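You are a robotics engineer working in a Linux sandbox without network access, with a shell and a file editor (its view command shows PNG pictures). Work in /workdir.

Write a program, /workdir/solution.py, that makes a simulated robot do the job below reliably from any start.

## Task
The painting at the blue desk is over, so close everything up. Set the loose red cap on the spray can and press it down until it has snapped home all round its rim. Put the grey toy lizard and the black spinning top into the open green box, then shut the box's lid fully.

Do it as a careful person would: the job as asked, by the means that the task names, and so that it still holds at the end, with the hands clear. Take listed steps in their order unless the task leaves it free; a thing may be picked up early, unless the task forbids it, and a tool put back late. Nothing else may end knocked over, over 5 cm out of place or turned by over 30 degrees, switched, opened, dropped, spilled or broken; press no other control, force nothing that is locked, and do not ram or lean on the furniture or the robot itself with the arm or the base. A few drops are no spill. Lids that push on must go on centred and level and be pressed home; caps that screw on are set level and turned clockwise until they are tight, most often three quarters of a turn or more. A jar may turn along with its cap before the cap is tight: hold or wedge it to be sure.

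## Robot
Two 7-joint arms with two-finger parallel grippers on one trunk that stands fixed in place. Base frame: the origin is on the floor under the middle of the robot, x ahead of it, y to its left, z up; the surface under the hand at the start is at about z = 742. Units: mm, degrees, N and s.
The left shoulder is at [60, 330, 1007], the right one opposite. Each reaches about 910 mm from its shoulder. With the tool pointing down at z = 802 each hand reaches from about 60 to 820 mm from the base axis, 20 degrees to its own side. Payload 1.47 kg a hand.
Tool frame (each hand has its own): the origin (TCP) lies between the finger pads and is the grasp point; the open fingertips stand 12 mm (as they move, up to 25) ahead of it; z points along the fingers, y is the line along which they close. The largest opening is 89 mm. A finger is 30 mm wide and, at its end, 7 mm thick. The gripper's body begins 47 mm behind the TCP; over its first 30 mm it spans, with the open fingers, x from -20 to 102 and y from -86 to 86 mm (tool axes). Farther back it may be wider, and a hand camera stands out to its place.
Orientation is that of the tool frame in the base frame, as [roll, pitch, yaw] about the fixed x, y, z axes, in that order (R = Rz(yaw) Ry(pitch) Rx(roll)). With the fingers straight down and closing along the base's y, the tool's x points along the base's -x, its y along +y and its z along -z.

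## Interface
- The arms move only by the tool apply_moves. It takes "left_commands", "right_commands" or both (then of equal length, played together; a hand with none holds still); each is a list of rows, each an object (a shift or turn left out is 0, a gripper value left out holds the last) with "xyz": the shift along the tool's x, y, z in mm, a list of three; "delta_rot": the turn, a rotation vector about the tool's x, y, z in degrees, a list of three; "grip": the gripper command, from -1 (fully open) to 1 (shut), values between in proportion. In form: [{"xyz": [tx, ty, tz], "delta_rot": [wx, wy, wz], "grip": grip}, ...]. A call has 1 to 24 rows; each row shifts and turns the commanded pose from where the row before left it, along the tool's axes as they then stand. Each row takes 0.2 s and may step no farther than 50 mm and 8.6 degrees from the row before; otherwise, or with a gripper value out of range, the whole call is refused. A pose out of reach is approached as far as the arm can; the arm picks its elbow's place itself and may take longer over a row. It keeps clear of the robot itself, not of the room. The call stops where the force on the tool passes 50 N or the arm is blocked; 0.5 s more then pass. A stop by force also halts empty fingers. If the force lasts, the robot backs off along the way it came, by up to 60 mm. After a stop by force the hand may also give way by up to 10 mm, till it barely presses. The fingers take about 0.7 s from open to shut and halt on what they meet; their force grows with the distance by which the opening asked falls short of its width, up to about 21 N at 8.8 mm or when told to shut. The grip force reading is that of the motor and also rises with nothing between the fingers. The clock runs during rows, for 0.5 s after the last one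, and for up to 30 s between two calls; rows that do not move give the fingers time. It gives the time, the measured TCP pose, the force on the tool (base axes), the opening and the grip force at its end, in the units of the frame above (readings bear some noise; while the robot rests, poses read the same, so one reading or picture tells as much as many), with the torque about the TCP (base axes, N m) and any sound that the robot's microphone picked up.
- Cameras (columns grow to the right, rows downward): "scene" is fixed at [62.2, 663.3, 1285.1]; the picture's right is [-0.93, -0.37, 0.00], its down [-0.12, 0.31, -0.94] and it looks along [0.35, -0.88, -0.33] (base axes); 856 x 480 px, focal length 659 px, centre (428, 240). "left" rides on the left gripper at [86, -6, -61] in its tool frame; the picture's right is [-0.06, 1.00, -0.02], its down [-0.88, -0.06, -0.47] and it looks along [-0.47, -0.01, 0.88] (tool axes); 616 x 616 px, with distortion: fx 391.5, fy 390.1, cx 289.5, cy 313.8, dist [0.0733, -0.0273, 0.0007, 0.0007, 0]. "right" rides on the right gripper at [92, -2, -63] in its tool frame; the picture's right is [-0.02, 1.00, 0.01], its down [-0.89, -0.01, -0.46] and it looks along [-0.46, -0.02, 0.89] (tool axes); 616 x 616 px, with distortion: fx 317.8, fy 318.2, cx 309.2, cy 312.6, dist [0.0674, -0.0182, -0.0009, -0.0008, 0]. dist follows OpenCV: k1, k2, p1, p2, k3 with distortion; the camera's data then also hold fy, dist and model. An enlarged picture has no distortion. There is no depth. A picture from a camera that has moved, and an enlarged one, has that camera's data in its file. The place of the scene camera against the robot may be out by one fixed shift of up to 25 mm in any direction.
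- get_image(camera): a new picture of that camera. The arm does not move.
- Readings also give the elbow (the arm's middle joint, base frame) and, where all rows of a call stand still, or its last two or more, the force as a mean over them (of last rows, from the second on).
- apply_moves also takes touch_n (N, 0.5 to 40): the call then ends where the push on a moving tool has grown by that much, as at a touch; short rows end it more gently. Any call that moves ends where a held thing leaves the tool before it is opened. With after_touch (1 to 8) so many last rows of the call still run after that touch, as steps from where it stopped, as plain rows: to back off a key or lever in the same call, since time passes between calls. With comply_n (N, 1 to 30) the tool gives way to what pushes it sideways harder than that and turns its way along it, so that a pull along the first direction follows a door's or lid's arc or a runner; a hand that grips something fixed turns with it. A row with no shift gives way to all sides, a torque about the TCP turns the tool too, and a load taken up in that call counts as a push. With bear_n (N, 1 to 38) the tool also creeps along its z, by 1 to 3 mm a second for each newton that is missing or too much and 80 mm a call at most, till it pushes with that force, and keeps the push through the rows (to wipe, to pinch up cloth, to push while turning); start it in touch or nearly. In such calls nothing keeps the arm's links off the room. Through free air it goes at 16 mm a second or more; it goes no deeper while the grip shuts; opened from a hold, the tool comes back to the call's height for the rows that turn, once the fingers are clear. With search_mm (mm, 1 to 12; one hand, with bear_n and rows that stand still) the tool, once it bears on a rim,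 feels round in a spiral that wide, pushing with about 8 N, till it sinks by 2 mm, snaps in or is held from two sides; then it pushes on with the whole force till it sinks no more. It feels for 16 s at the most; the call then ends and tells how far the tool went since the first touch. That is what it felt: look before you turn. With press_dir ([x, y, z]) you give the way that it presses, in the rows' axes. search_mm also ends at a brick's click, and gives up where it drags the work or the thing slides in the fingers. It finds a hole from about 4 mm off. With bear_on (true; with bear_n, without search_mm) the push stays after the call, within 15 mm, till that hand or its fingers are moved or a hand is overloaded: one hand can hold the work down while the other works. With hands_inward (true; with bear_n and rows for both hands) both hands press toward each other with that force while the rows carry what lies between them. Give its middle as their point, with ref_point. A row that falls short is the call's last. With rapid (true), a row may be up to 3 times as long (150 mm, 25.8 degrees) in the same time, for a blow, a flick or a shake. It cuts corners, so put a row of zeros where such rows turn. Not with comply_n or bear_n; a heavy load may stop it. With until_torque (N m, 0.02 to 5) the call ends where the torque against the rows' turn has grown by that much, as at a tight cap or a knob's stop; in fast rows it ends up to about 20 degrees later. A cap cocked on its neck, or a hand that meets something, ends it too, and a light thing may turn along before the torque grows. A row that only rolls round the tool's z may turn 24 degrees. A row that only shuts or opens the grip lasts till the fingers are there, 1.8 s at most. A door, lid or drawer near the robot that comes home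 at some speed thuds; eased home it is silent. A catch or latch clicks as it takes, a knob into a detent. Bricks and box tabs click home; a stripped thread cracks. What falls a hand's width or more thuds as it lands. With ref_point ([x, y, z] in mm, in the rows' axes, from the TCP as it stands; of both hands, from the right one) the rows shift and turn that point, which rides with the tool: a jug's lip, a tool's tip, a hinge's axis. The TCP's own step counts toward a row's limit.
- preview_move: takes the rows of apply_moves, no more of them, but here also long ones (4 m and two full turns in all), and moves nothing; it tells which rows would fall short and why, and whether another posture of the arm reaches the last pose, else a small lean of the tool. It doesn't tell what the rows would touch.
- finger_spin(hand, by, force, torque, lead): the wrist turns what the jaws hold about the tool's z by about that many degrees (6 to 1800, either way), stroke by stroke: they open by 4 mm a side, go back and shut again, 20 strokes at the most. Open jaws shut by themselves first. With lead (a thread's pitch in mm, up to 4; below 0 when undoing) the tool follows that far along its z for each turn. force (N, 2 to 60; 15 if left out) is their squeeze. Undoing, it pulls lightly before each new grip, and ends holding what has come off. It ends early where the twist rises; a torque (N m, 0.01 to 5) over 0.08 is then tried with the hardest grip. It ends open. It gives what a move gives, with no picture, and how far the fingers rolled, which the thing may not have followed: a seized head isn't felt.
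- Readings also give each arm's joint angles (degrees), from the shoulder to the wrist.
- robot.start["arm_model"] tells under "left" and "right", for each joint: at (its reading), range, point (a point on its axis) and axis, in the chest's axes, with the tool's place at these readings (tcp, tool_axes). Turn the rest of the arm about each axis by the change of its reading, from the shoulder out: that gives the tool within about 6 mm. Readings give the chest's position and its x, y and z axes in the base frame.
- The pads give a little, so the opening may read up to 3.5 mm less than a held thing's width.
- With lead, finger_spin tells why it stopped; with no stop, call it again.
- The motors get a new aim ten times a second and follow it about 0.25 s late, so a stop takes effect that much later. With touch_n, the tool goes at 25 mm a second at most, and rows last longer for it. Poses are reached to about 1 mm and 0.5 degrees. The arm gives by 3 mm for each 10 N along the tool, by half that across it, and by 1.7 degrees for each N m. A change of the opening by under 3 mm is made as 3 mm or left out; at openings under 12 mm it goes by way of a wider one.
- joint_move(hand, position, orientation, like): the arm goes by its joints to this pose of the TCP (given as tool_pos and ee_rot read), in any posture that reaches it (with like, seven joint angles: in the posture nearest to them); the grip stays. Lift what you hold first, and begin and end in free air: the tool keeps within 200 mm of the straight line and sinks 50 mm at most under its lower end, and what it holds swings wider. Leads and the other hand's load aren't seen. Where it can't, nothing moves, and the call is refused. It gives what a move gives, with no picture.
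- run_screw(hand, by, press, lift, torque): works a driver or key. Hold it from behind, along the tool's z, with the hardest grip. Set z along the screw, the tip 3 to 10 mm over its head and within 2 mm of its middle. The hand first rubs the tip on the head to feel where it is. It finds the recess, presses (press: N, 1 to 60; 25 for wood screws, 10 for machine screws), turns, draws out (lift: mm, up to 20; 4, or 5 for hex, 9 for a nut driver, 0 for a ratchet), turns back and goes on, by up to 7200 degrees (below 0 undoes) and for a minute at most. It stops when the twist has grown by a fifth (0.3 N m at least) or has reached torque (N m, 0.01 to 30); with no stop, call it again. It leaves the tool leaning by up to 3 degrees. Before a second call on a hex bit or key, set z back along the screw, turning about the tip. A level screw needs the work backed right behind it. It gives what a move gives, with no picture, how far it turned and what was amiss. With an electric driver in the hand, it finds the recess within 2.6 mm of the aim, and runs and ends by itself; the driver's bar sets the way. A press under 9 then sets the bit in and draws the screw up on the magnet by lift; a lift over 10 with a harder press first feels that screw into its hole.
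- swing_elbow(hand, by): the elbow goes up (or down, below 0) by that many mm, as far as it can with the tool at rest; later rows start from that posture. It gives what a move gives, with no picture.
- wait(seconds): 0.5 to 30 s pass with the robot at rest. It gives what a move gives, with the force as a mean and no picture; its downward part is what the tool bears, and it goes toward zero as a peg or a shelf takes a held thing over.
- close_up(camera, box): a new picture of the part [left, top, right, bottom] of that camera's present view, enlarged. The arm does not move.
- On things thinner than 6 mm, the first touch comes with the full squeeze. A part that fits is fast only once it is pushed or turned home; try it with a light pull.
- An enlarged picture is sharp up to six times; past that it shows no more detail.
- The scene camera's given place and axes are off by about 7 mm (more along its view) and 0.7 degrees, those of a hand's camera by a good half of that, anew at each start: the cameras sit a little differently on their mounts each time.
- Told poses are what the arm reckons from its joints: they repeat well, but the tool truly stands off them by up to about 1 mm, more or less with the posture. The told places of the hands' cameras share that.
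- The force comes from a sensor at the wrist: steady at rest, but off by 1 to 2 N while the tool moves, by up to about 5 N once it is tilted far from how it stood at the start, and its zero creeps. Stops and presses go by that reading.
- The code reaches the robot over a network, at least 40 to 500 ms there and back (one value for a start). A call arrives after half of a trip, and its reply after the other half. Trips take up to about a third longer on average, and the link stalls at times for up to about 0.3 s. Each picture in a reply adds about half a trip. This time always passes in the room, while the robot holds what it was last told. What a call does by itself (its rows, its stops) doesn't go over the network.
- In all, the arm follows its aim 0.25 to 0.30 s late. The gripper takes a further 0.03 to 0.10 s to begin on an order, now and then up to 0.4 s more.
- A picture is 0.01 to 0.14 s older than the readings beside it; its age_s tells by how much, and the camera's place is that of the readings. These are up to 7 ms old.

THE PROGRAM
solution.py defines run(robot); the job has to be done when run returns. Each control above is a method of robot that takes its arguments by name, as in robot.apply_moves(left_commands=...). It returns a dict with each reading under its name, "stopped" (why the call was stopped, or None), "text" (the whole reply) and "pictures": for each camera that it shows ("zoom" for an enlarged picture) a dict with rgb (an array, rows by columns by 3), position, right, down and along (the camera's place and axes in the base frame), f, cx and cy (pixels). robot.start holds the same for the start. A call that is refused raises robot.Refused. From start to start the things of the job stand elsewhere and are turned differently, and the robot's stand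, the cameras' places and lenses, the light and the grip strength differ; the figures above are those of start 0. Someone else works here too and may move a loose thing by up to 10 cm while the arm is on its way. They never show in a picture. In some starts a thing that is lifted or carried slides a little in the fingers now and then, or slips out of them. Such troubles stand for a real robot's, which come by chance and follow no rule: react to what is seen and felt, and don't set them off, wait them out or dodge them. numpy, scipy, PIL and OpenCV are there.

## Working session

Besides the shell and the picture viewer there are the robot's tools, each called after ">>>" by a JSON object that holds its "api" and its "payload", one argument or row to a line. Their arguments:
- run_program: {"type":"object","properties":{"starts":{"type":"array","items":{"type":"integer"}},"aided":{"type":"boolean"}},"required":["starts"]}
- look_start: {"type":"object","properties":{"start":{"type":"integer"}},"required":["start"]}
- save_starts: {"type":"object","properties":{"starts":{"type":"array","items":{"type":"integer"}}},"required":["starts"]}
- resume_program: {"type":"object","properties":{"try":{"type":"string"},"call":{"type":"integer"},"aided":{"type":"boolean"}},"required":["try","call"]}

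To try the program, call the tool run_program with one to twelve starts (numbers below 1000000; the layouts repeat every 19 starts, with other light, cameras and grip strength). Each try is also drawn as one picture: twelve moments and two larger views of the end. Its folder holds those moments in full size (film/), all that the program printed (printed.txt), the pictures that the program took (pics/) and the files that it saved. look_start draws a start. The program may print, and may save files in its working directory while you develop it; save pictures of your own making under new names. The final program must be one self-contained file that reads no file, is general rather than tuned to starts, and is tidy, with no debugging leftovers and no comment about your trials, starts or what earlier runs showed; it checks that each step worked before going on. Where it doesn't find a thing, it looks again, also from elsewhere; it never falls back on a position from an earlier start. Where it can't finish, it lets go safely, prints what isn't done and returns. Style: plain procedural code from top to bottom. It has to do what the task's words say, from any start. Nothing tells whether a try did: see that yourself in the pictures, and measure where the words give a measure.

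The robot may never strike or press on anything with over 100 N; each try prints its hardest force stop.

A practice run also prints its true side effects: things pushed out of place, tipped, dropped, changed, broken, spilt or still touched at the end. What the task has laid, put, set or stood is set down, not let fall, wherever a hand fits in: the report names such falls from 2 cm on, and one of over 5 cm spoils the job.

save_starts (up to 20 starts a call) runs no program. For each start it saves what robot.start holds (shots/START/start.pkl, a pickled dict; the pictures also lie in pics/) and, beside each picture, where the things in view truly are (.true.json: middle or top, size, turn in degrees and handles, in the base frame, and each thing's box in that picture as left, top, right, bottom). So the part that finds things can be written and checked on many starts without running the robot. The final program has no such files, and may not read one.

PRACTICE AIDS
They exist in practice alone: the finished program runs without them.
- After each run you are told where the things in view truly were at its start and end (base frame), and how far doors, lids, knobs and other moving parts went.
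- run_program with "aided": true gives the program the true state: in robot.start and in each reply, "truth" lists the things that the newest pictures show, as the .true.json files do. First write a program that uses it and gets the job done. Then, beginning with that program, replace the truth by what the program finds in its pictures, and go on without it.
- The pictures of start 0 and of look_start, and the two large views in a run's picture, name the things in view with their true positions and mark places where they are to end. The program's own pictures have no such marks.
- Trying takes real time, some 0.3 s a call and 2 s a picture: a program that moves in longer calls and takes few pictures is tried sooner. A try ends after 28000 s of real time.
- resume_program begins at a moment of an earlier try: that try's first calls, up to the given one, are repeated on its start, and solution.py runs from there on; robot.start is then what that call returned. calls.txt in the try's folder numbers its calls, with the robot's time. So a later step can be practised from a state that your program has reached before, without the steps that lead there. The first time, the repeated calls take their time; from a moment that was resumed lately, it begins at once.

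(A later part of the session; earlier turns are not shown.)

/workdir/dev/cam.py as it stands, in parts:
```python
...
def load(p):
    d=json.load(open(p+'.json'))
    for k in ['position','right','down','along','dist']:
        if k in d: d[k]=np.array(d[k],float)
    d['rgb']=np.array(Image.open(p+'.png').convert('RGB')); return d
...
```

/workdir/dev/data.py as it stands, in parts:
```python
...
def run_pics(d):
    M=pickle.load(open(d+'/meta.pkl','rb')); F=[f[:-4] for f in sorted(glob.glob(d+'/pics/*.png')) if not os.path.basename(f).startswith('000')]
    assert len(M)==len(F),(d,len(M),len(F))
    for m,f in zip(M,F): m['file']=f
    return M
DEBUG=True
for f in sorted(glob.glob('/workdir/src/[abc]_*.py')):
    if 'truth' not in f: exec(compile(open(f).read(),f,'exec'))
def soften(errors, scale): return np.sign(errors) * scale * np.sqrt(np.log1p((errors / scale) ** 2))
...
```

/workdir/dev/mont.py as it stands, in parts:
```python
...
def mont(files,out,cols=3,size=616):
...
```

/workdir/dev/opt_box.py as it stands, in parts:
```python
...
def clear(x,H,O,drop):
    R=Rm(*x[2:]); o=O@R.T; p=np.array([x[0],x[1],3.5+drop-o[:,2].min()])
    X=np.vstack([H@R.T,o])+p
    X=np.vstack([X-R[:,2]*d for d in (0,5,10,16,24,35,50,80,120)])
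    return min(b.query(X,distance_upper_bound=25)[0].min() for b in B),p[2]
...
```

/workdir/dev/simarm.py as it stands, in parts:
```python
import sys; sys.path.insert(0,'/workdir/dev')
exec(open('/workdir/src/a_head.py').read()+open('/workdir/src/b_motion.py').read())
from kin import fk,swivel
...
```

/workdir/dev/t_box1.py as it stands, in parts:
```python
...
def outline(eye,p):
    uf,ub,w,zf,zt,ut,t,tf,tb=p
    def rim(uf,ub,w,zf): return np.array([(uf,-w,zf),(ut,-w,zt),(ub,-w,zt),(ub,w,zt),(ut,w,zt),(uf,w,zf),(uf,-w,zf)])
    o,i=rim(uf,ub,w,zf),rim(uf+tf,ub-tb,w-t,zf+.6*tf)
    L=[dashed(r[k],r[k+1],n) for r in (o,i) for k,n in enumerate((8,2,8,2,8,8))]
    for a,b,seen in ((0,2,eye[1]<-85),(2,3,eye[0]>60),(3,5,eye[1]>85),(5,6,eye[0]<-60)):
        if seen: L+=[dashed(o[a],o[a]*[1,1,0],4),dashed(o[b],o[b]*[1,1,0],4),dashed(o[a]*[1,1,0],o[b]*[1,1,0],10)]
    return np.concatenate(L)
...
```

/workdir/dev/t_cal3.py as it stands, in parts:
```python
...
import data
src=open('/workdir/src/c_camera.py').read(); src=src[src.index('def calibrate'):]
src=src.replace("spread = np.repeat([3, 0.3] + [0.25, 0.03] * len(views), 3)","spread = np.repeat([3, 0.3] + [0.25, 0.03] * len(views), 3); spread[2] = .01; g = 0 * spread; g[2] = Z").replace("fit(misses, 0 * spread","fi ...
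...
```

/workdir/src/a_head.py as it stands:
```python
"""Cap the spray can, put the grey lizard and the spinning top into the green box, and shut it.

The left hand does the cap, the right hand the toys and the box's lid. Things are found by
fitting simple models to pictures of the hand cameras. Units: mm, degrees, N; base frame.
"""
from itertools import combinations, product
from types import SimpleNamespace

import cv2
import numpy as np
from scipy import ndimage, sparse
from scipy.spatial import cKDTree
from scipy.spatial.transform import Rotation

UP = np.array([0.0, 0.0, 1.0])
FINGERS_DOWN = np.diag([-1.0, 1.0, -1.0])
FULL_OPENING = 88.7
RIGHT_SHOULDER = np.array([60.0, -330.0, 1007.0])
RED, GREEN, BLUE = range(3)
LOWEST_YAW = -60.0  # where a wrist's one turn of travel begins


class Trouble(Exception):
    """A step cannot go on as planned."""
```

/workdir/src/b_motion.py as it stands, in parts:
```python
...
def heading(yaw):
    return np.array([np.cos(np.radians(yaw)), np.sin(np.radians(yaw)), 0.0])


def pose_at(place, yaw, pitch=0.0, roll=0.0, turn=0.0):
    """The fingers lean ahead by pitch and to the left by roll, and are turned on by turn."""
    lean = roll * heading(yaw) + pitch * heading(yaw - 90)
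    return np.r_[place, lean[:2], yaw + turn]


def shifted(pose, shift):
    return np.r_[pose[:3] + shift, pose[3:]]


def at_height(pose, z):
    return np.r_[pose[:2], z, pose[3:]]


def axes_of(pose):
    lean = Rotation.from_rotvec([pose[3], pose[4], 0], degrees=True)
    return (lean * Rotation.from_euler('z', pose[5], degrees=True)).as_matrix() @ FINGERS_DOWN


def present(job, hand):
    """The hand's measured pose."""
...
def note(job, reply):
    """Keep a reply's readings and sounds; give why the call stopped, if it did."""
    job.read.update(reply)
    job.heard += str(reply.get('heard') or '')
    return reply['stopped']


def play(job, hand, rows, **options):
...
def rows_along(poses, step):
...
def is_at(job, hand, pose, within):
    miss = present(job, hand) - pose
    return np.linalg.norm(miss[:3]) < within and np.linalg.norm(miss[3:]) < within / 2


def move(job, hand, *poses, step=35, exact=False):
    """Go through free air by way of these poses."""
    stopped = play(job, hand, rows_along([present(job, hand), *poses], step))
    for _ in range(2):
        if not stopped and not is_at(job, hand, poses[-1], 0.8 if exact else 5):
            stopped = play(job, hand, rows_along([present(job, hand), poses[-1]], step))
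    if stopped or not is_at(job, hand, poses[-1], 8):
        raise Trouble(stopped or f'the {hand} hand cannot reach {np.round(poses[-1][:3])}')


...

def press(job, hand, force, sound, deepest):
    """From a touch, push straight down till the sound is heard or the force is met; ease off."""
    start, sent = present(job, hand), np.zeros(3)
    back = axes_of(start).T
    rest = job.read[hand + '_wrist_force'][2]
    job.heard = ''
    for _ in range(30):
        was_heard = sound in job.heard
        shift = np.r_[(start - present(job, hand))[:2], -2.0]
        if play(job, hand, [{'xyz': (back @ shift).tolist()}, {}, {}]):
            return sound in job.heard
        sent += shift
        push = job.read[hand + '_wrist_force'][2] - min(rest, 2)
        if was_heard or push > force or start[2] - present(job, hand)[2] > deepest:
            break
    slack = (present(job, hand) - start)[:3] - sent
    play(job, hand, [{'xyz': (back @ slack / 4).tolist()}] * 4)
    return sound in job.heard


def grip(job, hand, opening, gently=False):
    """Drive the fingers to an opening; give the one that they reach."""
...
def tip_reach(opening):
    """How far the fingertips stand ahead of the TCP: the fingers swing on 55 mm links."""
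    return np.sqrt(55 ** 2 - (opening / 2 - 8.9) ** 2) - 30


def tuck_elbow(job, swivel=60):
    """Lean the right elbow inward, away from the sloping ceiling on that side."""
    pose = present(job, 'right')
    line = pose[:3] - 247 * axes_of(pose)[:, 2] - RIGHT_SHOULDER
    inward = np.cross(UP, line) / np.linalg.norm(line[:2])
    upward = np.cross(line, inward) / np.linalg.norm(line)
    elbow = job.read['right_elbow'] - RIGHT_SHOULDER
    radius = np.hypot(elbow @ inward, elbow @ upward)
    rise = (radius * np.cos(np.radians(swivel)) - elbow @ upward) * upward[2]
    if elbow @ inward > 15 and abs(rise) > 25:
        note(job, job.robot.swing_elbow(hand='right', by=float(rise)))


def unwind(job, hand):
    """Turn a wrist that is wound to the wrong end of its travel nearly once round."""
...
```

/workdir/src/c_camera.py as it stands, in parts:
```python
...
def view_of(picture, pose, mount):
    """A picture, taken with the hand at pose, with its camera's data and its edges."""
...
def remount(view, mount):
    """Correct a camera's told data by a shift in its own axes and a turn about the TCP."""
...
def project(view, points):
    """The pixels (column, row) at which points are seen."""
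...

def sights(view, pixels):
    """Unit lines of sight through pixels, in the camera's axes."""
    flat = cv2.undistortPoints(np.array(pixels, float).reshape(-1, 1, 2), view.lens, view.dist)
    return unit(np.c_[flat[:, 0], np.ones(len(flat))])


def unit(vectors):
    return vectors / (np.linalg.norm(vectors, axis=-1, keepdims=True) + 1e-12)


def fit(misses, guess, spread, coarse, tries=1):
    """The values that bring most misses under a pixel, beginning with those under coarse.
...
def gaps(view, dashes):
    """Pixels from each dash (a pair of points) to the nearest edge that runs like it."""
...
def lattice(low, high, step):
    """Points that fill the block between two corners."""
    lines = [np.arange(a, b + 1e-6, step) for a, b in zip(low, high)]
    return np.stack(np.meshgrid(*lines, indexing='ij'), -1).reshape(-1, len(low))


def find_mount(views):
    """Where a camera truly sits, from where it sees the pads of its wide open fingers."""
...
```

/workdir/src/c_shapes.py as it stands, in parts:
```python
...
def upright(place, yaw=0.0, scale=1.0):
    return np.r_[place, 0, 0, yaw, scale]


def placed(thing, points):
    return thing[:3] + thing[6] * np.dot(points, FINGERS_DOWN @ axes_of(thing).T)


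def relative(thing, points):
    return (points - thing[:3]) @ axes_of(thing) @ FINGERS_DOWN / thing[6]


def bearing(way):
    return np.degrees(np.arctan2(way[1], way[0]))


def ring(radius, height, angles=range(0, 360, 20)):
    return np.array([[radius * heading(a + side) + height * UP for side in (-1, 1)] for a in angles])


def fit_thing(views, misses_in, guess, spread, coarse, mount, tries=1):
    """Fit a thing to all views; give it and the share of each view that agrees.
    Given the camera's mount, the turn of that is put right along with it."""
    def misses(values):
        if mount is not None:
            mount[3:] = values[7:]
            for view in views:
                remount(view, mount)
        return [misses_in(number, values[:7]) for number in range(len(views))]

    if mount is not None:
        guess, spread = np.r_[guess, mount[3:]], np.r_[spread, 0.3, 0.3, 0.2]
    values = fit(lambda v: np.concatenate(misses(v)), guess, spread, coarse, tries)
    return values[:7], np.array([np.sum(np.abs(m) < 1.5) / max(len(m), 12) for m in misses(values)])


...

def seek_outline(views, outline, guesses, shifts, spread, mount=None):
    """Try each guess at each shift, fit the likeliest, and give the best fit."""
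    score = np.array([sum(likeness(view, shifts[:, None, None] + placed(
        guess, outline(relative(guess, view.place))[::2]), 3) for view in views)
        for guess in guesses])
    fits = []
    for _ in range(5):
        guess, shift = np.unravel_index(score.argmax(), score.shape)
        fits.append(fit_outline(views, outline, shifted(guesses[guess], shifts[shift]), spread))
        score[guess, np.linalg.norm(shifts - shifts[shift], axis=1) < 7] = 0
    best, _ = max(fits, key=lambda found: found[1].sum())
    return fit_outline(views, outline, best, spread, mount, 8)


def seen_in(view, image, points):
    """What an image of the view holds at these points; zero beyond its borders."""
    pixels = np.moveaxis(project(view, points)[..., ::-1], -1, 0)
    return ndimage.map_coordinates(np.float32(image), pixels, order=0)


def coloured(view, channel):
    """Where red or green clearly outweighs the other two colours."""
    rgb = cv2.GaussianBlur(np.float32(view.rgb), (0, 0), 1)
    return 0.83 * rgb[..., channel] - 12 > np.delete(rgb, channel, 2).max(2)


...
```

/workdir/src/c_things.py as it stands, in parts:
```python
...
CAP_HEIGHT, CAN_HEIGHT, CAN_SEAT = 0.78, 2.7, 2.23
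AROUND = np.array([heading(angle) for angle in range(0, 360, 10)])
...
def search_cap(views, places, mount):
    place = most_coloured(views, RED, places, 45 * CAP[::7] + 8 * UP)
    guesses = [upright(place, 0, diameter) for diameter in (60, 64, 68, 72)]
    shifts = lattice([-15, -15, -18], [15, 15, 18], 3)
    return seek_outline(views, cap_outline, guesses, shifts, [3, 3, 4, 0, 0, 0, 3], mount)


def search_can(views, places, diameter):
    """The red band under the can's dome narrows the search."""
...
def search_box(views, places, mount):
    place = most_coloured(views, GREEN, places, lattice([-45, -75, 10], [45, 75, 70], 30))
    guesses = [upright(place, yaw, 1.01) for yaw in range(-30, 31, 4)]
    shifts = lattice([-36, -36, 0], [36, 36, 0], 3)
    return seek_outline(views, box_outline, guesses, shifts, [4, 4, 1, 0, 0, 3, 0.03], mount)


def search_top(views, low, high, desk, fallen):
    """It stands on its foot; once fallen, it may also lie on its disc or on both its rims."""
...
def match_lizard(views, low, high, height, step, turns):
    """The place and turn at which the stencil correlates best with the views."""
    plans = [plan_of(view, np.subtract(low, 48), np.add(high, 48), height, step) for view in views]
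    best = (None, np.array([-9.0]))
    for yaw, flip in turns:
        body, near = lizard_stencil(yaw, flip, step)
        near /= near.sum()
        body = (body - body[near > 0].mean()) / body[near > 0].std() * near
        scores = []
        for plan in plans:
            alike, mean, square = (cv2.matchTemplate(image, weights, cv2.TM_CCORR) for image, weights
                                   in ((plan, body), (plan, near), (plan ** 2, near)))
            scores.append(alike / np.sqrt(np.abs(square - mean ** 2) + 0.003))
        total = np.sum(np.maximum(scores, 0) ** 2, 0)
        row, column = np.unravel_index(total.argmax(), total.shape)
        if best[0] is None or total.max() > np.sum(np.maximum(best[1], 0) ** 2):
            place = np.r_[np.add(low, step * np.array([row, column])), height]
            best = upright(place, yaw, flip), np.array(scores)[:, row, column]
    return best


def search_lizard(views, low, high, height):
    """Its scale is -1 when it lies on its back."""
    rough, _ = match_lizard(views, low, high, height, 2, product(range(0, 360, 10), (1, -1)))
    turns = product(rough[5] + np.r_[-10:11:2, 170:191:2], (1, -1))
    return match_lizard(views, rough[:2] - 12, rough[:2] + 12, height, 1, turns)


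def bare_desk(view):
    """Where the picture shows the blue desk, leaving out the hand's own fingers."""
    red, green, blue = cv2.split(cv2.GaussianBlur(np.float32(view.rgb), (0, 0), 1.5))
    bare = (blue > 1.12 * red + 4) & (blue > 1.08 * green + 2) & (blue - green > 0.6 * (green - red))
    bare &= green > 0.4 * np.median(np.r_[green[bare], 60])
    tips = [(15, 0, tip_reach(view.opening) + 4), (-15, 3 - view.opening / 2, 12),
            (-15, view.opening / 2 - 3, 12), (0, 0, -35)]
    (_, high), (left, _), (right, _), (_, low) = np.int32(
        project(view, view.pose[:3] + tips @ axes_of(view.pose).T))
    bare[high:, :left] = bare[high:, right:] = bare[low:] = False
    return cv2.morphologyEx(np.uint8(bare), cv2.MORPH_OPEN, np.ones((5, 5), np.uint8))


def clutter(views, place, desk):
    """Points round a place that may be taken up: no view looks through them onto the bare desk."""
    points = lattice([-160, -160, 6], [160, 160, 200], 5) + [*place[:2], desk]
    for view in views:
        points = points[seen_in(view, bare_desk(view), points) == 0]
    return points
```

```bash
cd /workdir/src; cp -r /workdir/src /workdir/dev/src_before_flow; python - <<'E'
import re
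def sub(f,a,b):
    s=open(f).read(); assert s.count(a)==1,(f,a,s.count(a)); open(f,'w').write(s.replace(a,b))
def cut(f,a,b,new=''):
    s=open(f).read(); i=s.index(a); j=s.index(b,i) if b else len(s); open(f,'w').write(s[:i]+new+s[j:])
sub('a_head.py','combinations, ',''); sub('a_head.py',', sparse','')
cut('c_camera.py','def sights','def unit')
sub('c_camera.py',"lines = [np.arange(a, b + 1e-6, step) for a, b in zip(low, high)]","lines = [np.arange(a, b + 1e-6, apart) for a, b, apart in np.broadcast(low, high, step)]")
cut('c_shapes.py','def fit_thing','def seek_outline','''def fit_outline(views, outline, guess, spread, mount=None, tries=4):
    """Fit a thing to the views' edges; give it and the share of it that each view shows.
    outline(eye) gives the model's dashes as seen from there. Given the camera's mount,
    the turn of that is put right along with the thing."""
    dashes = [outline(relative(guess, view.place)) for view in views]

    def misses(values):
        if mount is not None:
            mount[3:] = values[7:]
            for view in views:
                remount(view, mount)
        return [gaps(view, placed(values[:7], shown)) for view, shown in zip(views, dashes)]

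    if mount is not None:
        guess, spread = np.r_[guess, mount[3:]], np.r_[spread, 0.3, 0.3, 0.2]
    values = fit(lambda v: np.concatenate(misses(v)), guess, spread, 4, tries)
    return values[:7], np.array([np.mean(np.abs(miss) < 1.5) for miss in misses(values)])


''')
sub('c_shapes.py',"shifts[shift]), spread))","shifts[shift]), spread,\n                                tries=1))")
sub('c_things.py',"best = upright(place, yaw, flip), np.array(scores)[:, row, column]","lizard = np.r_[place, 90 * (1 - flip) * heading(yaw)[:2], yaw, 1]\n            best = lizard, np.array(scores)[:, row, column]")
sub('c_things.py','"""Its scale is -1 when it lies on its back."""','"""It lies on its belly or on its back. The black one is darker than the desk: no match."""')
cut('c_things.py','def bare_desk',None,'''def bare_desk(view):
    """Where a picture shows the blue desk, leaving out the hand's wide open fingers."""
    red, green, blue = cv2.split(cv2.GaussianBlur(np.float32(view.rgb), (0, 0), 1.5))
    bare = (blue > 1.06 * red + 3) & (blue > 1.04 * green + 2) & (blue - green > 0.6 * (green - red))
    bare &= green > 0.4 * np.median(np.r_[green[bare], 60])
    tips = [(15, 0, 16), (-15, -41, 12), (-15, 41, 12), (0, 0, -35)]
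    (_, high), (left, _), (right, _), (_, low) = np.int32(
        project(view, view.pose[:3] + tips @ axes_of(view.pose).T))
    bare[high:, :left] = bare[high:, right:] = bare[low:] = False
    return cv2.morphologyEx(np.uint8(bare), cv2.MORPH_OPEN, np.ones((5, 5), np.uint8))


def floor_covered(view, box):
    """The area in square cm over which grey things hide the box's green floor."""
    red, green, blue = cv2.split(cv2.GaussianBlur(np.float32(view.rgb), (0, 0), 1))
    greenness = (green - (red + blue) / 2) / (green + 10)
    floor = seen_in(view, greenness, placed(box, lattice([-48, -70, 6], [44, 70, 6], 1)))
    return np.sum(floor < 0.5 * np.percentile(floor, 70)) / 100


OUTLINES = {'cap': cap_outline, 'can': can_outline, 'box': box_outline,
            'lizard': lizard_outline, 'top': top_outline}
''')
sub('b_motion.py',"    job.heard = ''\n","    heard = job.heard.count(sound)\n")
sub('b_motion.py',"was_heard = sound in job.heard","was_heard = job.heard.count(sound) > heard")
sub('b_motion.py',"            return sound in job.heard","            return")
sub('b_motion.py',"    return sound in job.heard\n","")
cut('b_motion.py','def move(','def press','''def in_reach(hand, pose):
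    """The pose, with the fingers leaning outward if the wrist cannot get that far."""
    arm = pose[:3] - WRIST_TO_TCP * axes_of(pose)[:, 2] - SHOULDER[hand]
    lean = np.degrees(max(np.linalg.norm(arm) - ARM_LENGTH, 0) / WRIST_TO_TCP)
    return pose + np.r_[0, 0, 0, lean * heading(bearing(arm) - 90)]


def move(job, hand, *poses, step=35, exact=False):
    """Go through free air by way of these poses."""
    poses = [in_reach(hand, pose) for pose in poses]
    stopped = play(job, hand, rows_along([present(job, hand), *poses], step))
    for _ in range(2):
        if not stopped and not is_at(job, hand, poses[-1], 0.8 if exact else 5):
            stopped = play(job, hand, rows_along([present(job, hand), poses[-1]], step))
    if stopped or not is_at(job, hand, poses[-1], 8):
        raise Trouble(stopped or f'the {hand} hand cannot reach {np.round(poses[-1][:3])}')


def feel(job, hand, *poses, force=4, step=4):
    """Go slowly till something is touched; give the distance left to the last pose."""
    poses = [in_reach(hand, pose) for pose in poses]
    stopped = play(job, hand, rows_along([present(job, hand), *poses], step), touch_n=force)
    if stopped and 'left the tool' in stopped:
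        raise Trouble(stopped)
    return np.linalg.norm((poses[-1] - present(job, hand))[:3])


''')
sub('b_motion.py',"247 * axes_of(pose)[:, 2] - RIGHT_SHOULDER","WRIST_TO_TCP * axes_of(pose)[:, 2] - SHOULDER['right']")
sub('b_motion.py',"- RIGHT_SHOULDER","- SHOULDER['right']")
sub('a_head.py',"RIGHT_SHOULDER = np.array([60.0, -330.0, 1007.0])","SHOULDER = {'left': np.array([60.0, 330.0, 1007.0]), 'right': np.array([60.0, -330.0, 1007.0])}\nARM_LENGTH, WRIST_TO_TCP = 718, 247")
cut('c_shapes.py','def bearing','def ring')
sub('b_motion.py','def pose_at','def bearing(way):\n    return np.degrees(np.arctan2(way[1], way[0]))\n\n\ndef pose_at')
E
cat > d_hands.py <<'E'


# ---------------------------------------------------------------- looking and handling

def look(job, hand):
    """A view from a hand's camera, once the arm has settled."""
    note(job, job.robot.wait(seconds=0.7))
    picture = job.robot.get_image(camera=hand)['pictures'][hand]
    return view_of(picture, present(job, hand), job.mount[hand])


def survey(job, hand, poses):
    """Views from these poses, or from beside them in a later attempt, with open fingers."""
    aside = np.sin(-2 * job.attempt) * np.array([35, 0, 0, 0, 0, -12])
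    views = []
    for pose in poses:
        move(job, hand, pose + aside)
        if not views:
            grip(job, hand, FULL_OPENING)
        views.append(look(job, hand))
    if hand == 'right':
        tuck_elbow(job)
    if not job.mount[hand].any():
        job.mount[hand] = find_mount(views)
    return [remount(view, job.mount[hand]) for view in views]


def found(name, thing, shares, least=0.45):
    """Accept what a search gives only if two views agree with it."""
    if np.sort(shares)[-2] < least:
        raise Trouble(f'the {name} is not found')
    return thing


def confirm(job, hand, name, thing):
    """A new view, which has to show the thing where it is thought to be."""
    view = look(job, hand)
    _, shares = fit_outline([view], OUTLINES[name], thing, [2, 2, 1, 0, 0, 1, 0], tries=8)
    if shares[0] < 0.37:
        raise Trouble(f'the {name} is not where it should be')
    return view


def aloft(job, pose):
    """The pose lifted clear of the things, but under the ceiling that slopes down on the right."""
    return at_height(pose, np.clip(1245 + 0.72 * pose[1], job.desk + 140, job.desk + 290))


def hand_points(opening):
    """Points on the outside of a hand, in the tool's frame."""
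    tip, half = tip_reach(opening), opening / 2
    side = np.array([(16, half + 8, tip - 5), (16, half + 15, tip - 40), (21, 52, -52), (21, 18, -49),
                     (8, 58.5 + 0.65 * half, tip - 78), (32, 50, -140), (56, 18, -90), (56, 18, -130)])
    points = np.r_[side, side * [-1, 1, 1], [(72, 20, -66), (110, 20, -58), (110, 20, -95)]]
    return np.r_[points, points * [1, -1, 1]]


def clearest(job, grasps, views=()):
    """Of grasps (pose, width, dislike), one that leaves room round the hand and has not failed.
    With views, room is only where one of them looks through onto the bare desk."""
    margins = np.concatenate([margin * AROUND[::6] for margin in (4, 10, 17)])
    bare = [bare_desk(view) for view in views]

    def cost(grasp):
        pose, width, dislike = grasp
        points = pose[:3] + hand_points(width + 10) @ axes_of(pose).T + margins[:, None]
        hidden = [seen_in(view, image, points) == 0 for view, image in zip(views, bare)]
        x, y, z = relative(job.can, points).T
        taken = (np.hypot(x, y) < 0.55) & (z < CAN_HEIGHT)
        if job.box is not None:
            x, y, z = relative(job.box, points).T
            taken |= (np.abs(x) < 60) & (np.abs(y) < 82) & (z < np.where(x < 15, 110, 250))
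        failed = sum(np.exp(-np.sum(((pose - other) / [8, 8, 8, 12, 12, 25]) ** 2))
                     for other in job.failed)
        return dislike + np.all(hidden, 0).sum() + 3 * taken.sum() + 100 * failed

    return min(grasps, key=cost)[:2]


def give_up_grasp(job, grasp, why):
    job.failed.append(grasp)
    raise Trouble(why)


def pick_up(job, hand, name, thing, views, grasp, width, spread):
    """Come down round a thing, looking again on the way, and take hold of it.
    Give the thing as the close views show it."""
    move(job, hand, aloft(job, grasp))
    if hand == 'right':
        tuck_elbow(job)
    grip(job, hand, width + PLAY[name])
    for height in (105, 45):
        if feel(job, hand, shifted(grasp, height * UP), step=8) > 6:
            give_up_grasp(job, grasp, f'the way down to the {name} is blocked')
        views = views + [confirm(job, hand, name, thing)]
        grasp_on_thing = relative(thing, grasp[:3])
        mount = job.mount[hand] if name == 'cap' else None
        thing, _ = fit_outline(views, OUTLINES[name], thing, spread, mount)
        grasp = np.r_[placed(thing, grasp_on_thing), grasp[3:]]
    move(job, hand, shifted(grasp, 40 * UP), exact=True)

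    beyond = 5 if grasp[2] - tip_reach(width) < job.desk + 3 else 0  # to feel for the desk
    if feel(job, hand, shifted(grasp, -beyond * UP), force=3, step=3) > beyond + 4.5:
        give_up_grasp(job, grasp, f'the fingers do not get round the {name}')
    if beyond:
        move(job, hand, shifted(present(job, hand), 2 * UP))
    confirm(job, hand, name, thing)

    job.held = grip(job, hand, width - 12, gently=True)
    if abs(job.held - width) > 4.5:
        grip(job, hand, width + PLAY[name], gently=True)
        give_up_grasp(job, grasp, f'the fingers have missed the {name}')
    job.trail = [present(job, hand)]
    return thing


def carry(job, hand, *poses, exact=False):
    """Move calmly with a thing in the hand, and remember the way."""
    for pose in poses:
        move(job, hand, pose, step=15, exact=exact)
        job.trail.append(pose)
    if not holds(job, hand):
        raise Trouble('the hand has lost its hold')


def holds(job, hand):
    return bool(job.trail) and job.read[hand + '_grip_width'] > job.held - 6


def let_go(job, hand, play):
    job.trail = []
    grip(job, hand, job.held + play, gently=True)


def back_off(job, hand):
    """Put back what the hand still holds, by the way it came, and lift the hand clear."""
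    if holds(job, hand):
        move(job, hand, *job.trail[:0:-1], shifted(job.trail[0], 30 * UP), step=15)
        feel(job, hand, job.trail[0], force=3)
        let_go(job, hand, 8)
    job.trail = []
    move(job, hand, aloft(job, present(job, hand)), step=20)
E
cat > e_task.py <<'E'


# ---------------------------------------------------------------- the cap

def pick_up_cap(job, views, cap):
    diameter = cap[6]
    place = cap[:3] + (CAP_HEIGHT * diameter - 30 + tip_reach(diameter)) * UP
    grasps = [(pose_at(place, yaw, pitch), diameter, abs(yaw - 10) / 15 + abs(pitch - 10) / 5)
              for yaw in range(-15, 166, 15) for pitch in (0, 10, 20)]
    cap = pick_up(job, 'left', 'cap', cap, views, *clearest(job, grasps, views),
                  [2, 2, 2, 0, 0, 0, 2])
    job.desk = cap[2]
    job.can, _ = fit_outline(views, can_outline, at_height(job.can, job.desk), [3, 3, 1, 0, 0, 0, 1])
    return cap


def set_cap_on_can(job, cap):
    grasp = present(job, 'left')
    pitch, hang = grasp[3:5] @ heading(grasp[5] - 90)[:2], grasp[2] - cap[2]
    over = pose_at(placed(job.can, CAN_HEIGHT * UP) + (hang + 14) * UP, 20, pitch)
    beyond = shifted(over, (55 - 2.2 * pitch) * heading(20) + 26 * UP)  # to see past the cap
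    carry(job, 'left', at_height(grasp, beyond[2]), beyond)
    views = [confirm(job, 'left', 'can', job.can)]
    carry(job, 'left', over)
    views.append(confirm(job, 'left', 'can', job.can))
    job.can, _ = fit_outline(views, can_outline, job.can, [3, 3, 0, 0, 0, 0, 0])

    hand = views[-1].pose
    held, shares = seek_outline(views[-1:], cap_outline, [upright(hand[:3] - hang * UP, 0, cap[6])],
                                lattice([-10] * 3, [10] * 3, 1), [2, 2, 2, 2, 2, 0, 0])
    if shares[0] < 0.25 or np.hypot(*held[3:5]) > 6:
        raise Trouble('the cap sits askew in the fingers')
    seated = shifted(hand, placed(job.can, CAN_SEAT * UP) - held[:3])
    carry(job, 'left', at_height(seated, hand[2]), exact=True)
    if feel(job, 'left', shifted(seated, -10 * UP), force=3, step=2.5) > 18:
        raise Trouble('the cap does not go down over the can')
    press(job, 'left', 28, 'snap')
    let_go(job, 'left', 14)


def press_cap_home(job):
    """Press on the cap with shut fingers: in its middle, then round its rim."""
    cap = at_height(job.can, placed(job.can, CAN_SEAT * UP)[2])
    touch = pose_at(placed(cap, CAP_HEIGHT * UP) + tip_reach(0) * UP, 20)
    here = present(job, 'left')
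    move(job, 'left', at_height(here, max(here[2], touch[2] + 20)), shifted(touch, 65 * UP))
    confirm(job, 'left', 'cap', cap)
    grip(job, 'left', 0)
    for offset in [np.zeros(3)] + [0.22 * cap[6] * heading(angle) for angle in (20, 110, 200, 290)]:
        above = shifted(touch, offset + 14 * UP)
        move(job, 'left', above)
        if not 3 < feel(job, 'left', shifted(above, -24 * UP), force=3, step=2) < 18:
            raise Trouble('the cap does not sit on the can')
        press(job, 'left', 36, 'snap')
        move(job, 'left', above)
    move(job, 'left', shifted(touch, 65 * UP))
    grip(job, 'left', FULL_OPENING)
    confirm(job, 'left', 'cap', cap)
    if 'snap' not in job.heard:
        raise Trouble('the cap has not snapped home')


def cap_the_can(job):
    poses = [pose_at([385, 160, 1075], 0), pose_at([455, 140, 1065], 10, -22)]
    views = survey(job, 'left', poses + [pose_at([385, 90, 1075], yaw) for yaw in (10, 57, 104, 151)])
    places = lattice([200, -200, job.desk], [620, 400, job.desk + 145], [8, 8, 145])
    cap = found('cap', *search_cap(views, places, job.mount['left']))
    if cap[2] > job.desk + 100:
        job.can = shifted(cap, -CAN_SEAT * cap[6] * UP)
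    else:
        places = lattice([200, -200, cap[2]], [620, 400, cap[2]], 3)
        job.can = found('can', *search_can(views, places, cap[6]))
        set_cap_on_can(job, pick_up_cap(job, views, cap))
    press_cap_home(job)


# ---------------------------------------------------------------- the toys and the box

def box_pose(job, ahead, left, height, pitch=0, roll=0, turn=27):
    """A pose counted from the middle of the box's foot, ahead toward its hinge."""
    yaw = job.box[5]
    place = job.box[:3] + ahead * heading(yaw) + left * heading(yaw + 90) + height * UP
    return pose_at(place, yaw, pitch, roll, turn)


def find_box(job):
    yaws = (149, 106, 63, 20) if job.box is None else (50,)
    poses = [pose_at([380, -170, 1055], yaw) for yaw in yaws]
    poses += [pose_at([380, -240, 1055], 15), pose_at([450, -220, 1045], 20, -22)]
    views = survey(job, 'right', poses)
    places = lattice([230, -400, job.desk], [600, 100, job.desk], 10)
    job.box = found('box', *search_box(views, places, job.mount['right'] if job.box is None else None))


def look_at_box(job):
    move(job, 'right', box_pose(job, -45, 0, 285, 5), box_pose(job, -10, 0, 280, -15))
    grip(job, 'right', FULL_OPENING)
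    return confirm(job, 'right', 'box', job.box)


def pick_up_lizard(job, views):
    """Take it by the ends of its legs, or where there is no room for that, by its tail."""
    lizard = found('lizard', *search_lizard(views, *TOY_AREA, job.desk + 5))
    grasps = []
    for along, width, dislike in ((14, 40, 0), (-7, 40, 10), (-28.5, 12, 20)):
        place = at_height(placed(lizard, [along, 0, 0]), job.desk + tip_reach(width))
        for yaw in np.arange((lizard[5] + 20) % 180 - 20, 215, 180):
            pose = in_reach('right', pose_at(place, yaw))
            uneven = width * abs(axes_of(pose)[2, 1])  # one fingertip stands higher
            grasps.append((pose, width, dislike + abs(yaw - 105) / 20 + 8 * uneven ** 2))
    return pick_up(job, 'right', 'lizard', lizard, views, *clearest(job, grasps),
                   [2, 2, 0, 0, 0, 3, 0.02])


def pick_up_top(job, views):
    """Take it across its disc, or by its foot if that is uppermost."""
    top = found('top', *search_top(views, *TOY_AREA, job.desk, fallen=job.attempt > 0))
    axis = -axes_of(top)[:, 2]
    width, middle = (22, placed(top, -37 * UP)) if axis[2] < -0.85 else (50, top[:3])
    place = middle + (tip_reach(width) - 8) * UP
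    yaws = range(-15, 200, 15) if abs(axis[2]) > 0.85 else [(bearing(axis) - 5) % 180 + 5]
    grasps = [(pose_at(place, yaw, 10), width, abs(yaw - 70) / 10) for yaw in yaws]
    top = pick_up(job, 'right', 'top', top, views, *clearest(job, grasps), [3, 3, 3, 2, 2, 0, 0.01])
    return np.r_[placed(top, -12 * UP), top[3:]]


def put_in_box(job, toy, side):
    """Carry a toy low to the box, slip it in under the open lid, and set it down on that side."""
    grasp = present(job, 'right')
    behind, hang = (grasp - toy[:6])[:3] @ heading(grasp[5]), grasp[2] - job.desk
    carry(job, 'right', at_height(grasp, job.desk + 100), box_pose(job, 10, -190, 100, 10, 0, 40))
    tuck_elbow(job)
    beside, before, entry, inside = (
        box_pose(job, ahead + 0.4 * behind, left, height, pitch + 0.2 * behind, 8.5 * side)
        for ahead, left, height, pitch in ((-28, -170, 180, 22), (-28, 7 * side, 180, 22),
                                           (-11, 7 * side, 120, 22),
                                           (-1, 15 * side, max(hang - 5, 41), 13.5)))
    carry(job, 'right', beside, before)
    confirm(job, 'right', 'box', job.box)
    try:
        feel(job, 'right', entry, inside)
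        if present(job, 'right')[2] - hang > job.box[2] + 24:
            raise Trouble('the way into the box is blocked')
        let_go(job, 'right', 7)
    finally:
        move(job, 'right', entry, before, step=15)


def stow(job, pick_up_toy, side):
    find_box(job)
    covered = floor_covered(look_at_box(job), job.box)
    if job.attempt == 0 or covered < job.covered + 3:
        move(job, 'right', box_pose(job, -30, -100, 285))
        tuck_elbow(job)
        views = survey(job, 'right', [
            pose_at([400, -345, 995], 20, -15), pose_at([480, -340, 995], 5, 8),
            pose_at([610, -350, 995], 20, -15), pose_at([640, -335, 1010], 90, -22)])
        put_in_box(job, pick_up_toy(job, views), side)
        covered = floor_covered(look_at_box(job), job.box)
        if covered < job.covered + 3:
            raise Trouble('the toy is not seen in the box')
    job.covered = covered


def shut_lid(job):
    """Draw the lid down with shut fingers, round its hinge, and press its front till it clicks."""
    find_box(job)
    scale = job.box[6]
    arc = [box_pose(job, 50 * scale + 17 - radius * np.cos(np.radians(angle)), 0,
                    122 * scale + 24 + radius * np.sin(np.radians(angle)))
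           for angle, radius in zip(range(100, -1, -10), [92] * 9 + [100] * 2)]
    move(job, 'right', at_height(arc[0], job.desk + 295))
    grip(job, 'right', 0)
    if feel(job, 'right', arc[0]) > 15:
        raise Trouble('the fingers do not get behind the lid')
    above = box_pose(job, -40 * scale, 0, 140 * scale)
    move(job, 'right', *arc[1:], above, step=10)
    if not 5 < feel(job, 'right', shifted(above, -40 * UP), force=3, step=2) < 30:
        raise Trouble('the lid does not lie on the box')
    press(job, 'right', 36, 'click')
    move(job, 'right', above)
    view = look_at_box(job)
    opening = placed(job.box, lattice([-30, -50, 100], [20, 50, 100], 5))
    if 'click' not in job.heard or seen_in(view, coloured(view, GREEN), opening).mean() > 0.5:
        raise Trouble('the lid has not clicked shut')


# ---------------------------------------------------------------- the job

def park_right_hand(job):
    unwind(job, 'right')
    unwind(job, 'left')
    tuck_elbow(job, 50)
    move(job, 'right', pose_at([310, -260, 1060], 20), pose_at([330, -400, 955], 40))
    tuck_elbow(job, 45)


def change_hands(job):
    move(job, 'left', at_height(present(job, 'left'), 1080), pose_at([330, 300, 1080], 30))
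    move(job, 'right', pose_at([330, -280, 1045], 80))
    tuck_elbow(job, 65)


def went_well(job, step, *arguments):
    try:
        step(job, *arguments)
    except (Trouble, job.robot.Refused) as trouble:
        print(f'{step.__name__}: {trouble}')
        return False
    return True


def persist(job, hand, step, *arguments):
    """Attempt a step till it has worked, backing off after each trouble."""
    for attempt in range(ATTEMPTS):
        job.attempt = attempt
        if went_well(job, step, *arguments):
            return True
        if not (went_well(job, back_off, hand) or went_well(job, back_off, hand)):
            break
    return False


def run(robot):
    job = SimpleNamespace(robot=robot, read=dict(robot.start), heard='', attempt=0,
                          mount={'left': np.zeros(6), 'right': np.zeros(6)},
                          desk=ROUGH_DESK, can=None, box=None, covered=0.0,
                          held=0.0, trail=[], failed=[])
    steps = [('parking the right hand', 'right', park_right_hand),
             ('capping the spray can', 'left', cap_the_can),
             ('parking the left hand', 'left', change_hands),
             ('putting the grey lizard into the box', 'right', stow, pick_up_lizard, 1),
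             ('putting the spinning top into the box', 'right', stow, pick_up_top, -1),
             ('shutting the box', 'right', shut_lid)]
    for number, (_, *step) in enumerate(steps):
        if not persist(job, *step):
            print('Not done:', '; '.join(name for name, *_ in steps[number:]))
            return
    print('Done: the can is capped, both toys are in the box, and its lid is shut.')
E
python - <<'E'
f='/workdir/src/a_head.py'; s=open(f).read()
s=s.replace("travel begins\n","""travel begins
ROUGH_DESK = 742.0  # only seeds the first search, which measures the desk's height
TOY_AREA = (190, -720), (880, -60)  # the part of the desk that the right hand reaches
PLAY = {'cap': 12, 'lizard': 8, 'top': 12}  # by how much the fingers open wider than the thing
ATTEMPTS = 7
"""); open(f,'w').write(s)
E
cat > z_dbg.py <<'E'


import pickle as _pk, traceback as _tb, sys as _sys
np.set_printoptions(precision=1, suppress=True, linewidth=200)
T = {}; META = []; NCALL = [0]; LOG = []
def brief(n):
    t = T.get(n)
    return t and ' '.join(str(int(x)) for x in t['centre']) + ''.join(f' {k[0]}{t[k]:g}' for k in ('tilt', 'yaw', 'now') if k in t)
def _take(r):
    L = r.get('truth') or []
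    for t in L:
        n = t['name']
        if n == 'toy lizard':
            both = [u for u in L if u['name'] == n]
            if len(both) == 2 and 'black' not in T: n = 'grey' if t['centre'][0] == max(u['centre'][0] for u in both) else 'black'
            elif 'black' in T: n = 'black' if np.linalg.norm(np.subtract(t['centre'], T['black']['centre'])) < 10 else 'grey'
            else: continue
        T[n] = t
class _Spy:
    def __init__(s, robot):
        s.r = robot; s.start = {k: v for k, v in robot.start.items() if k != 'truth'}; s.Refused = robot.Refused; _take(robot.start); s.last = {}
    def __getattr__(s, name):
        def f(**kw):
            r = getattr(s.r, name)(**kw); NCALL[0] += 1; _take(r); r.pop('truth', None)
            h = kw.get('hand') or kw.get('camera') or ('left' if 'left_commands' in kw else 'right')
            line = f'{NCALL[0]} {name} {h} '
            if h + '_tool_pos' in r and name != 'wait':
                line += f"t{r.get('clock')} {r[h+'_tool_pos']} {r[h+'_ee_rot']} w{r[h+'_grip_width']} F{r[h+'_wrist_force']} q{[int(x) for x in r[h+'_joint angles']]} e{[int(x) for x in r[h+'_elbow']]} {(r['stopped'] or '')[:40]}"
            line += f" {r.get('heard') or ''}"
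            for n in ('lid', 'spray can', 'grey', 'black', 'spinning top', 'green parts box', 'green parts box lid', 'nozzle tray', 'black tray', 'relief picture'):
                b = brief(n)
                if b != s.last.get(n): line += f' | {n}: {b}'; s.last[n] = b
            if name != 'wait' or len(line) > 20: LOG.append(line)
            return r
        return f
_run, _look, _found, _fit, _seek, _feel, _press, _clearest, _covered = run, look, found, fit_outline, seek_outline, feel, press, clearest, floor_covered
OUT = []
def print(*a):
    OUT.append(' '.join(str(x) for x in a)); LOG.append('## ' + OUT[-1])
def _who(k): return _sys._getframe(k + 1).f_code.co_name
def look(job, hand):
    v = _look(job, hand); tag = _who(2) + (':' + _sys._getframe(1).f_locals['name'] if _who(1) == 'confirm' else '')
    META.append(dict(hand=hand, tag=tag, pose=v.pose, width=job.read[hand + '_grip_width'], truth=dict(T), call=NCALL[0], mount=job.mount[hand].copy(), desk=job.desk, box=job.box, can=job.can,
                     thing=_sys._getframe(1).f_locals.get('thing')))
    return v
def found(name, thing, shares, *a):
    print('  found', name, thing, np.int32(shares * 100)); return _found(name, thing, shares, *a)
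def fit_outline(views, outline, guess, *a, **k):
    t, q = _fit(views, outline, guess, *a, **k)
    if _who(1) == 'confirm': print('  conf', _who(2), outline.__name__[:-8], (t - guess)[:3], int(q[0] * 100))
    return t, q
def seek_outline(views, outline, guesses, *a, **k):
    t, q = _seek(views, outline, guesses, *a, **k)
    if _who(1) == 'set_cap_on_can': print('  held', (t - guesses[0])[:5], int(q[0] * 100))
    return t, q
def feel(job, hand, *a, **k):
    d = _feel(job, hand, *a, **k)
    if d > 2.5: print('  feel', _who(1), round(d, 1))
    return d
def press(job, hand, *a):
    z = present(job, hand)[2]; n = len(job.heard); _press(job, hand, *a); print('  press', round(z - job.desk, 1), round(present(job, hand)[2] - z, 1), job.heard[n:])
def clearest(*a):
    g = _clearest(*a); print('  grasp', g[0], round(g[1], 1)); return g
def floor_covered(*a):
    c = _covered(*a); print('  covered', c); return c
def run(robot):
    try: _run(_Spy(robot))
    except Exception: print(_tb.format_exc()[-900:])
    finally:
        open('out.txt', 'w').write('\n'.join(OUT) + '\n'); open('log.txt', 'w').write('\n'.join(LOG) + '\n'); _pk.dump(META, open('meta.pkl', 'wb'))
E
sed -i 's/def press(job, hand, force, sound, deepest):/def press(job, hand, force, sound):/; s/\[2\] > deepest:/[2] > 14:/' b_motion.py
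cat > ../build.sh <<'E'
cd /workdir/src; cat a_head.py b_motion.py c_camera.py c_shapes.py c_things.py d_hands.py e_task.py "$@" > ../solution.py; python -m py_compile ../solution.py; wc -l ../solution.py
E
bash ../build.sh z_dbg.py
cd ../dev; sed -i "s#\[abc\]_\*.py#[abcde]_*.py#; s#if 'truth' not in f:#if 'truth' not in f and 'task0' not in f:#" data.py
cat > t_plan.py <<'E'
from data import *
MO=pickle.load(open('mounts.pkl','rb')); MJ={**MO,**pickle.load(open('mounts_joint.pkl','rb'))}; ims=[]
for d in sorted(glob.glob('/workdir/runs/015_*')):
    M=run_pics(d); mo=MO[d,'left'].copy(); V=[view(m,mo) for m in M if m['hand']=='left'][:6]; T=V[-1].truth
    desk=T['spray can']['foot_top_z'][0]; D=T['spray can']['size'][2]/2.7
    cap,q=search_cap(V,lattice([200,-200,742],[620,400,742+145],[8,8,145]),mo)
    job=SimpleNamespace(can=upright(np.r_[T['spray can']['centre'][:2],desk],0,D),box=None,failed=[])
    place = cap[:3] + (CAP_HEIGHT * D - 30 + tip_reach(D)) * UP
    grasps = [(pose_at(place, yaw, pitch), D, abs(yaw - 10) / 15 + abs(pitch - 10) / 5) for yaw in range(-15, 166, 15) for pitch in (0, 10, 20)]
    t=time.time(); g,w=clearest(job,grasps,V)
    print(d[-7:],cap[[0,1,2,6]]-np.r_[T['lid']['centre'][:2],desk,D],g[5],np.hypot(*g[3:5]).round(),open(d+'/out.txt').readline().strip(),round(time.time()-t,1),end=' ')
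    for v in V[0:4:3]: p=v.rgb.copy(); p[bare_desk(v)>0]//=np.uint8([1,1,255]); ims.append(p)
    for m in M:
        if m['tag'] in('inside','lid_shut') and abs(m['pose'][4])>10:
            v=view(m,MJ[d,'right']); T=v.truth; b=T['green parts box inside']; box=upright(np.r_[b['top'][:2],desk],b['yaw']+90,T['green parts box']['size'][0]/158)
            print(m['tag'][0],floor_covered(v,box),seen_in(v, coloured(v, GREEN), placed(box, lattice([-30, -50, 100], [20, 50, 100], 5))).mean().round(2),end=' ')
    print()
mont(ims,'/workdir/v/a.png',6,250)
E
OMP_NUM_THREADS=1 python t_plan.py
```

```text
1014 ../solution.py
_start0 [-0.7 -0.   3.3 -0.7] -15.0 20.0 plan -15 20 0.1 i 6.55 0.96 i 30.38 0.78 l 3.85 0.0 
_start1 [ 0.2 -0.5  0.7 -0.6] 0.0 10.0 plan 15 0 0.0 i 9.82 0.95 l 116.64 0.0 
start10 [ 0.9  0.3  0.6 -0. ] 120.0 0.0 plan 15 0 0.0 i 7.32 0.96 i 28.55 0.84 l 92.93 0.0 
start11 [-0.1 -0.5  1.2  0.2] -15.0 20.0 plan -15 20 0.0 i 6.86 0.96 i 28.47 0.79 l 119.76 0.0 
start14 [-0.3  0.5 -0.4 -0.4] 30.0 20.0 plan 30 20 0.0 i 22.38 0.85 l 84.37 0.0 
_start4 [-0.   0.4  2.1 -0.4] 60.0 10.0 plan 0 0 0.0 i 8.33 0.97 i 31.72 0.82 l 118.67 0.0 
_start5 [-0.4 -0.   1.5 -0.8] 0.0 20.0 plan 0 20 0.0 i 7.9 0.95 i 29.83 0.79 l 90.58 0.0 
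_start6 [-0.4 -0.7  1.7 -0.6] 0.0 10.0 plan 0 10 0.0 i 7.84 0.94 i 29.27 0.77 l 108.52 0.0 
```

View /workdir/v/a.png

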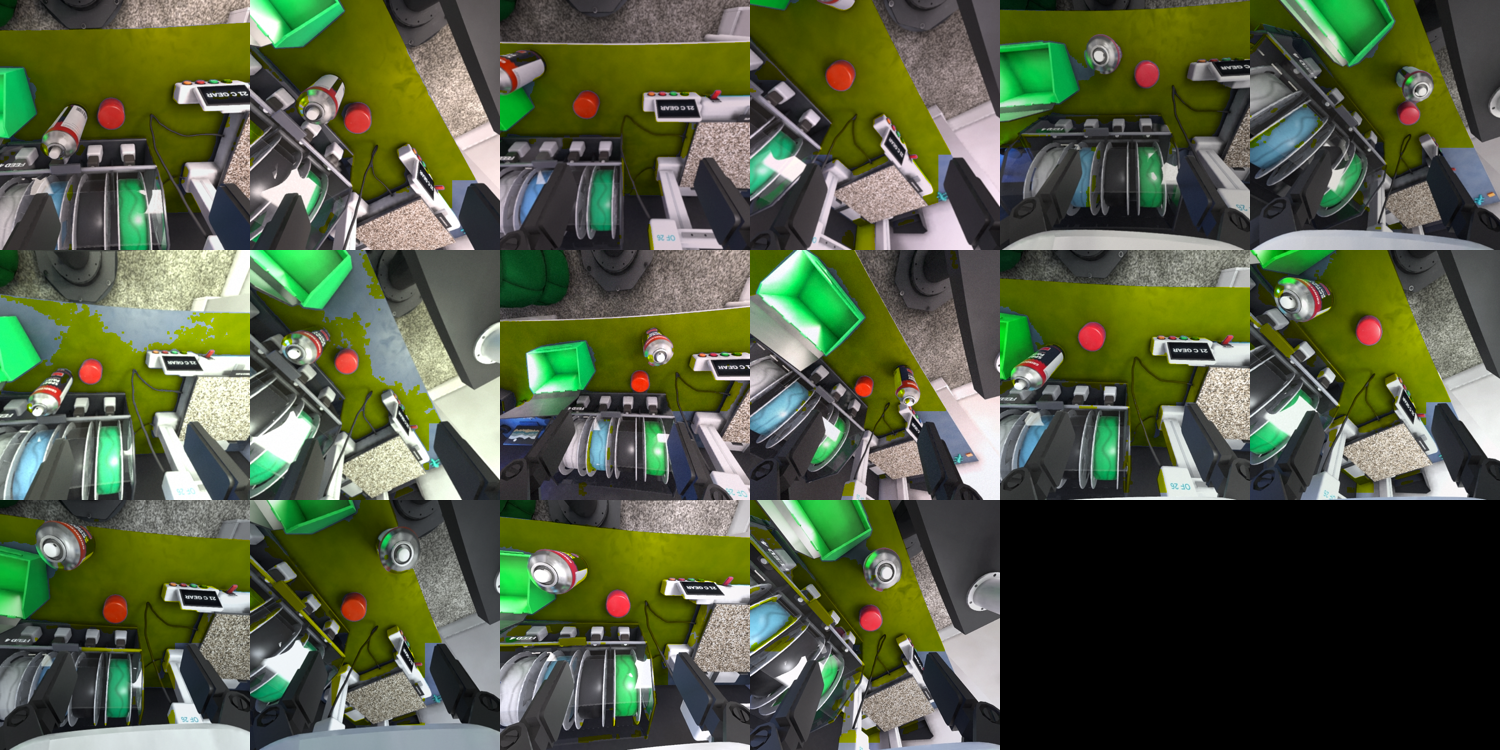

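```bash
cd /workdir/src; cat > ../dev/ed.py <<'E'
def sub(f,a,b):
    f='/workdir/src/'+f; s=open(f).read(); assert s.count(a)==1,(f,a,s.count(a)); open(f,'w').write(s.replace(a,b))
def cut(f,a,b,new=''):
    f='/workdir/src/'+f; s=open(f).read(); i=s.index(a); j=s.index(b,i) if b else len(s); open(f,'w').write(s[:i]+new+s[j:])
E
cd ../dev; python - <<'E'
from ed import *
cut('c_things.py',"    red, green, blue = cv2.split(cv2.GaussianBlur(np.float32(view.rgb), (0, 0), 1.5))","    tips = ",'''    red, green, blue = cv2.split(np.log(cv2.GaussianBlur(np.float32(view.rgb), (0, 0), 1.5) + 15))
    grey, desk = np.percentile(blue - red, [35, 85])
    bare = (blue - red > 0.65 * grey + 0.35 * desk) & (green - red < 0.45)
    bare &= green > np.median(green[bare]) - 0.7
''')
E
OMP_NUM_THREADS=1 python t_plan.py | cut -c1-60
```

```text
_start0 [-0.7 -0.   3.3 -0.7] -15.0 20.0 plan -15 20 0.1 i 6
_start1 [ 0.2 -0.5  0.7 -0.6] 0.0 10.0 plan 15 0 0.1 i 9.82 
start10 [ 0.9  0.3  0.6 -0. ] 120.0 0.0 plan 15 0 0.1 i 7.32
start11 [-0.1 -0.5  1.2  0.2] -15.0 20.0 plan -15 20 0.1 i 6
start14 [-0.3  0.5 -0.4 -0.4] 30.0 20.0 plan 30 20 0.1 i 22.
_start4 [-0.   0.4  2.1 -0.4] 45.0 0.0 plan 0 0 0.1 i 8.33 0
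_start5 [-0.4 -0.   1.5 -0.8] 0.0 20.0 plan 0 20 0.1 i 7.9 0
_start6 [-0.4 -0.7  1.7 -0.6] 0.0 10.0 plan 0 10 0.1 i 7.84 
```

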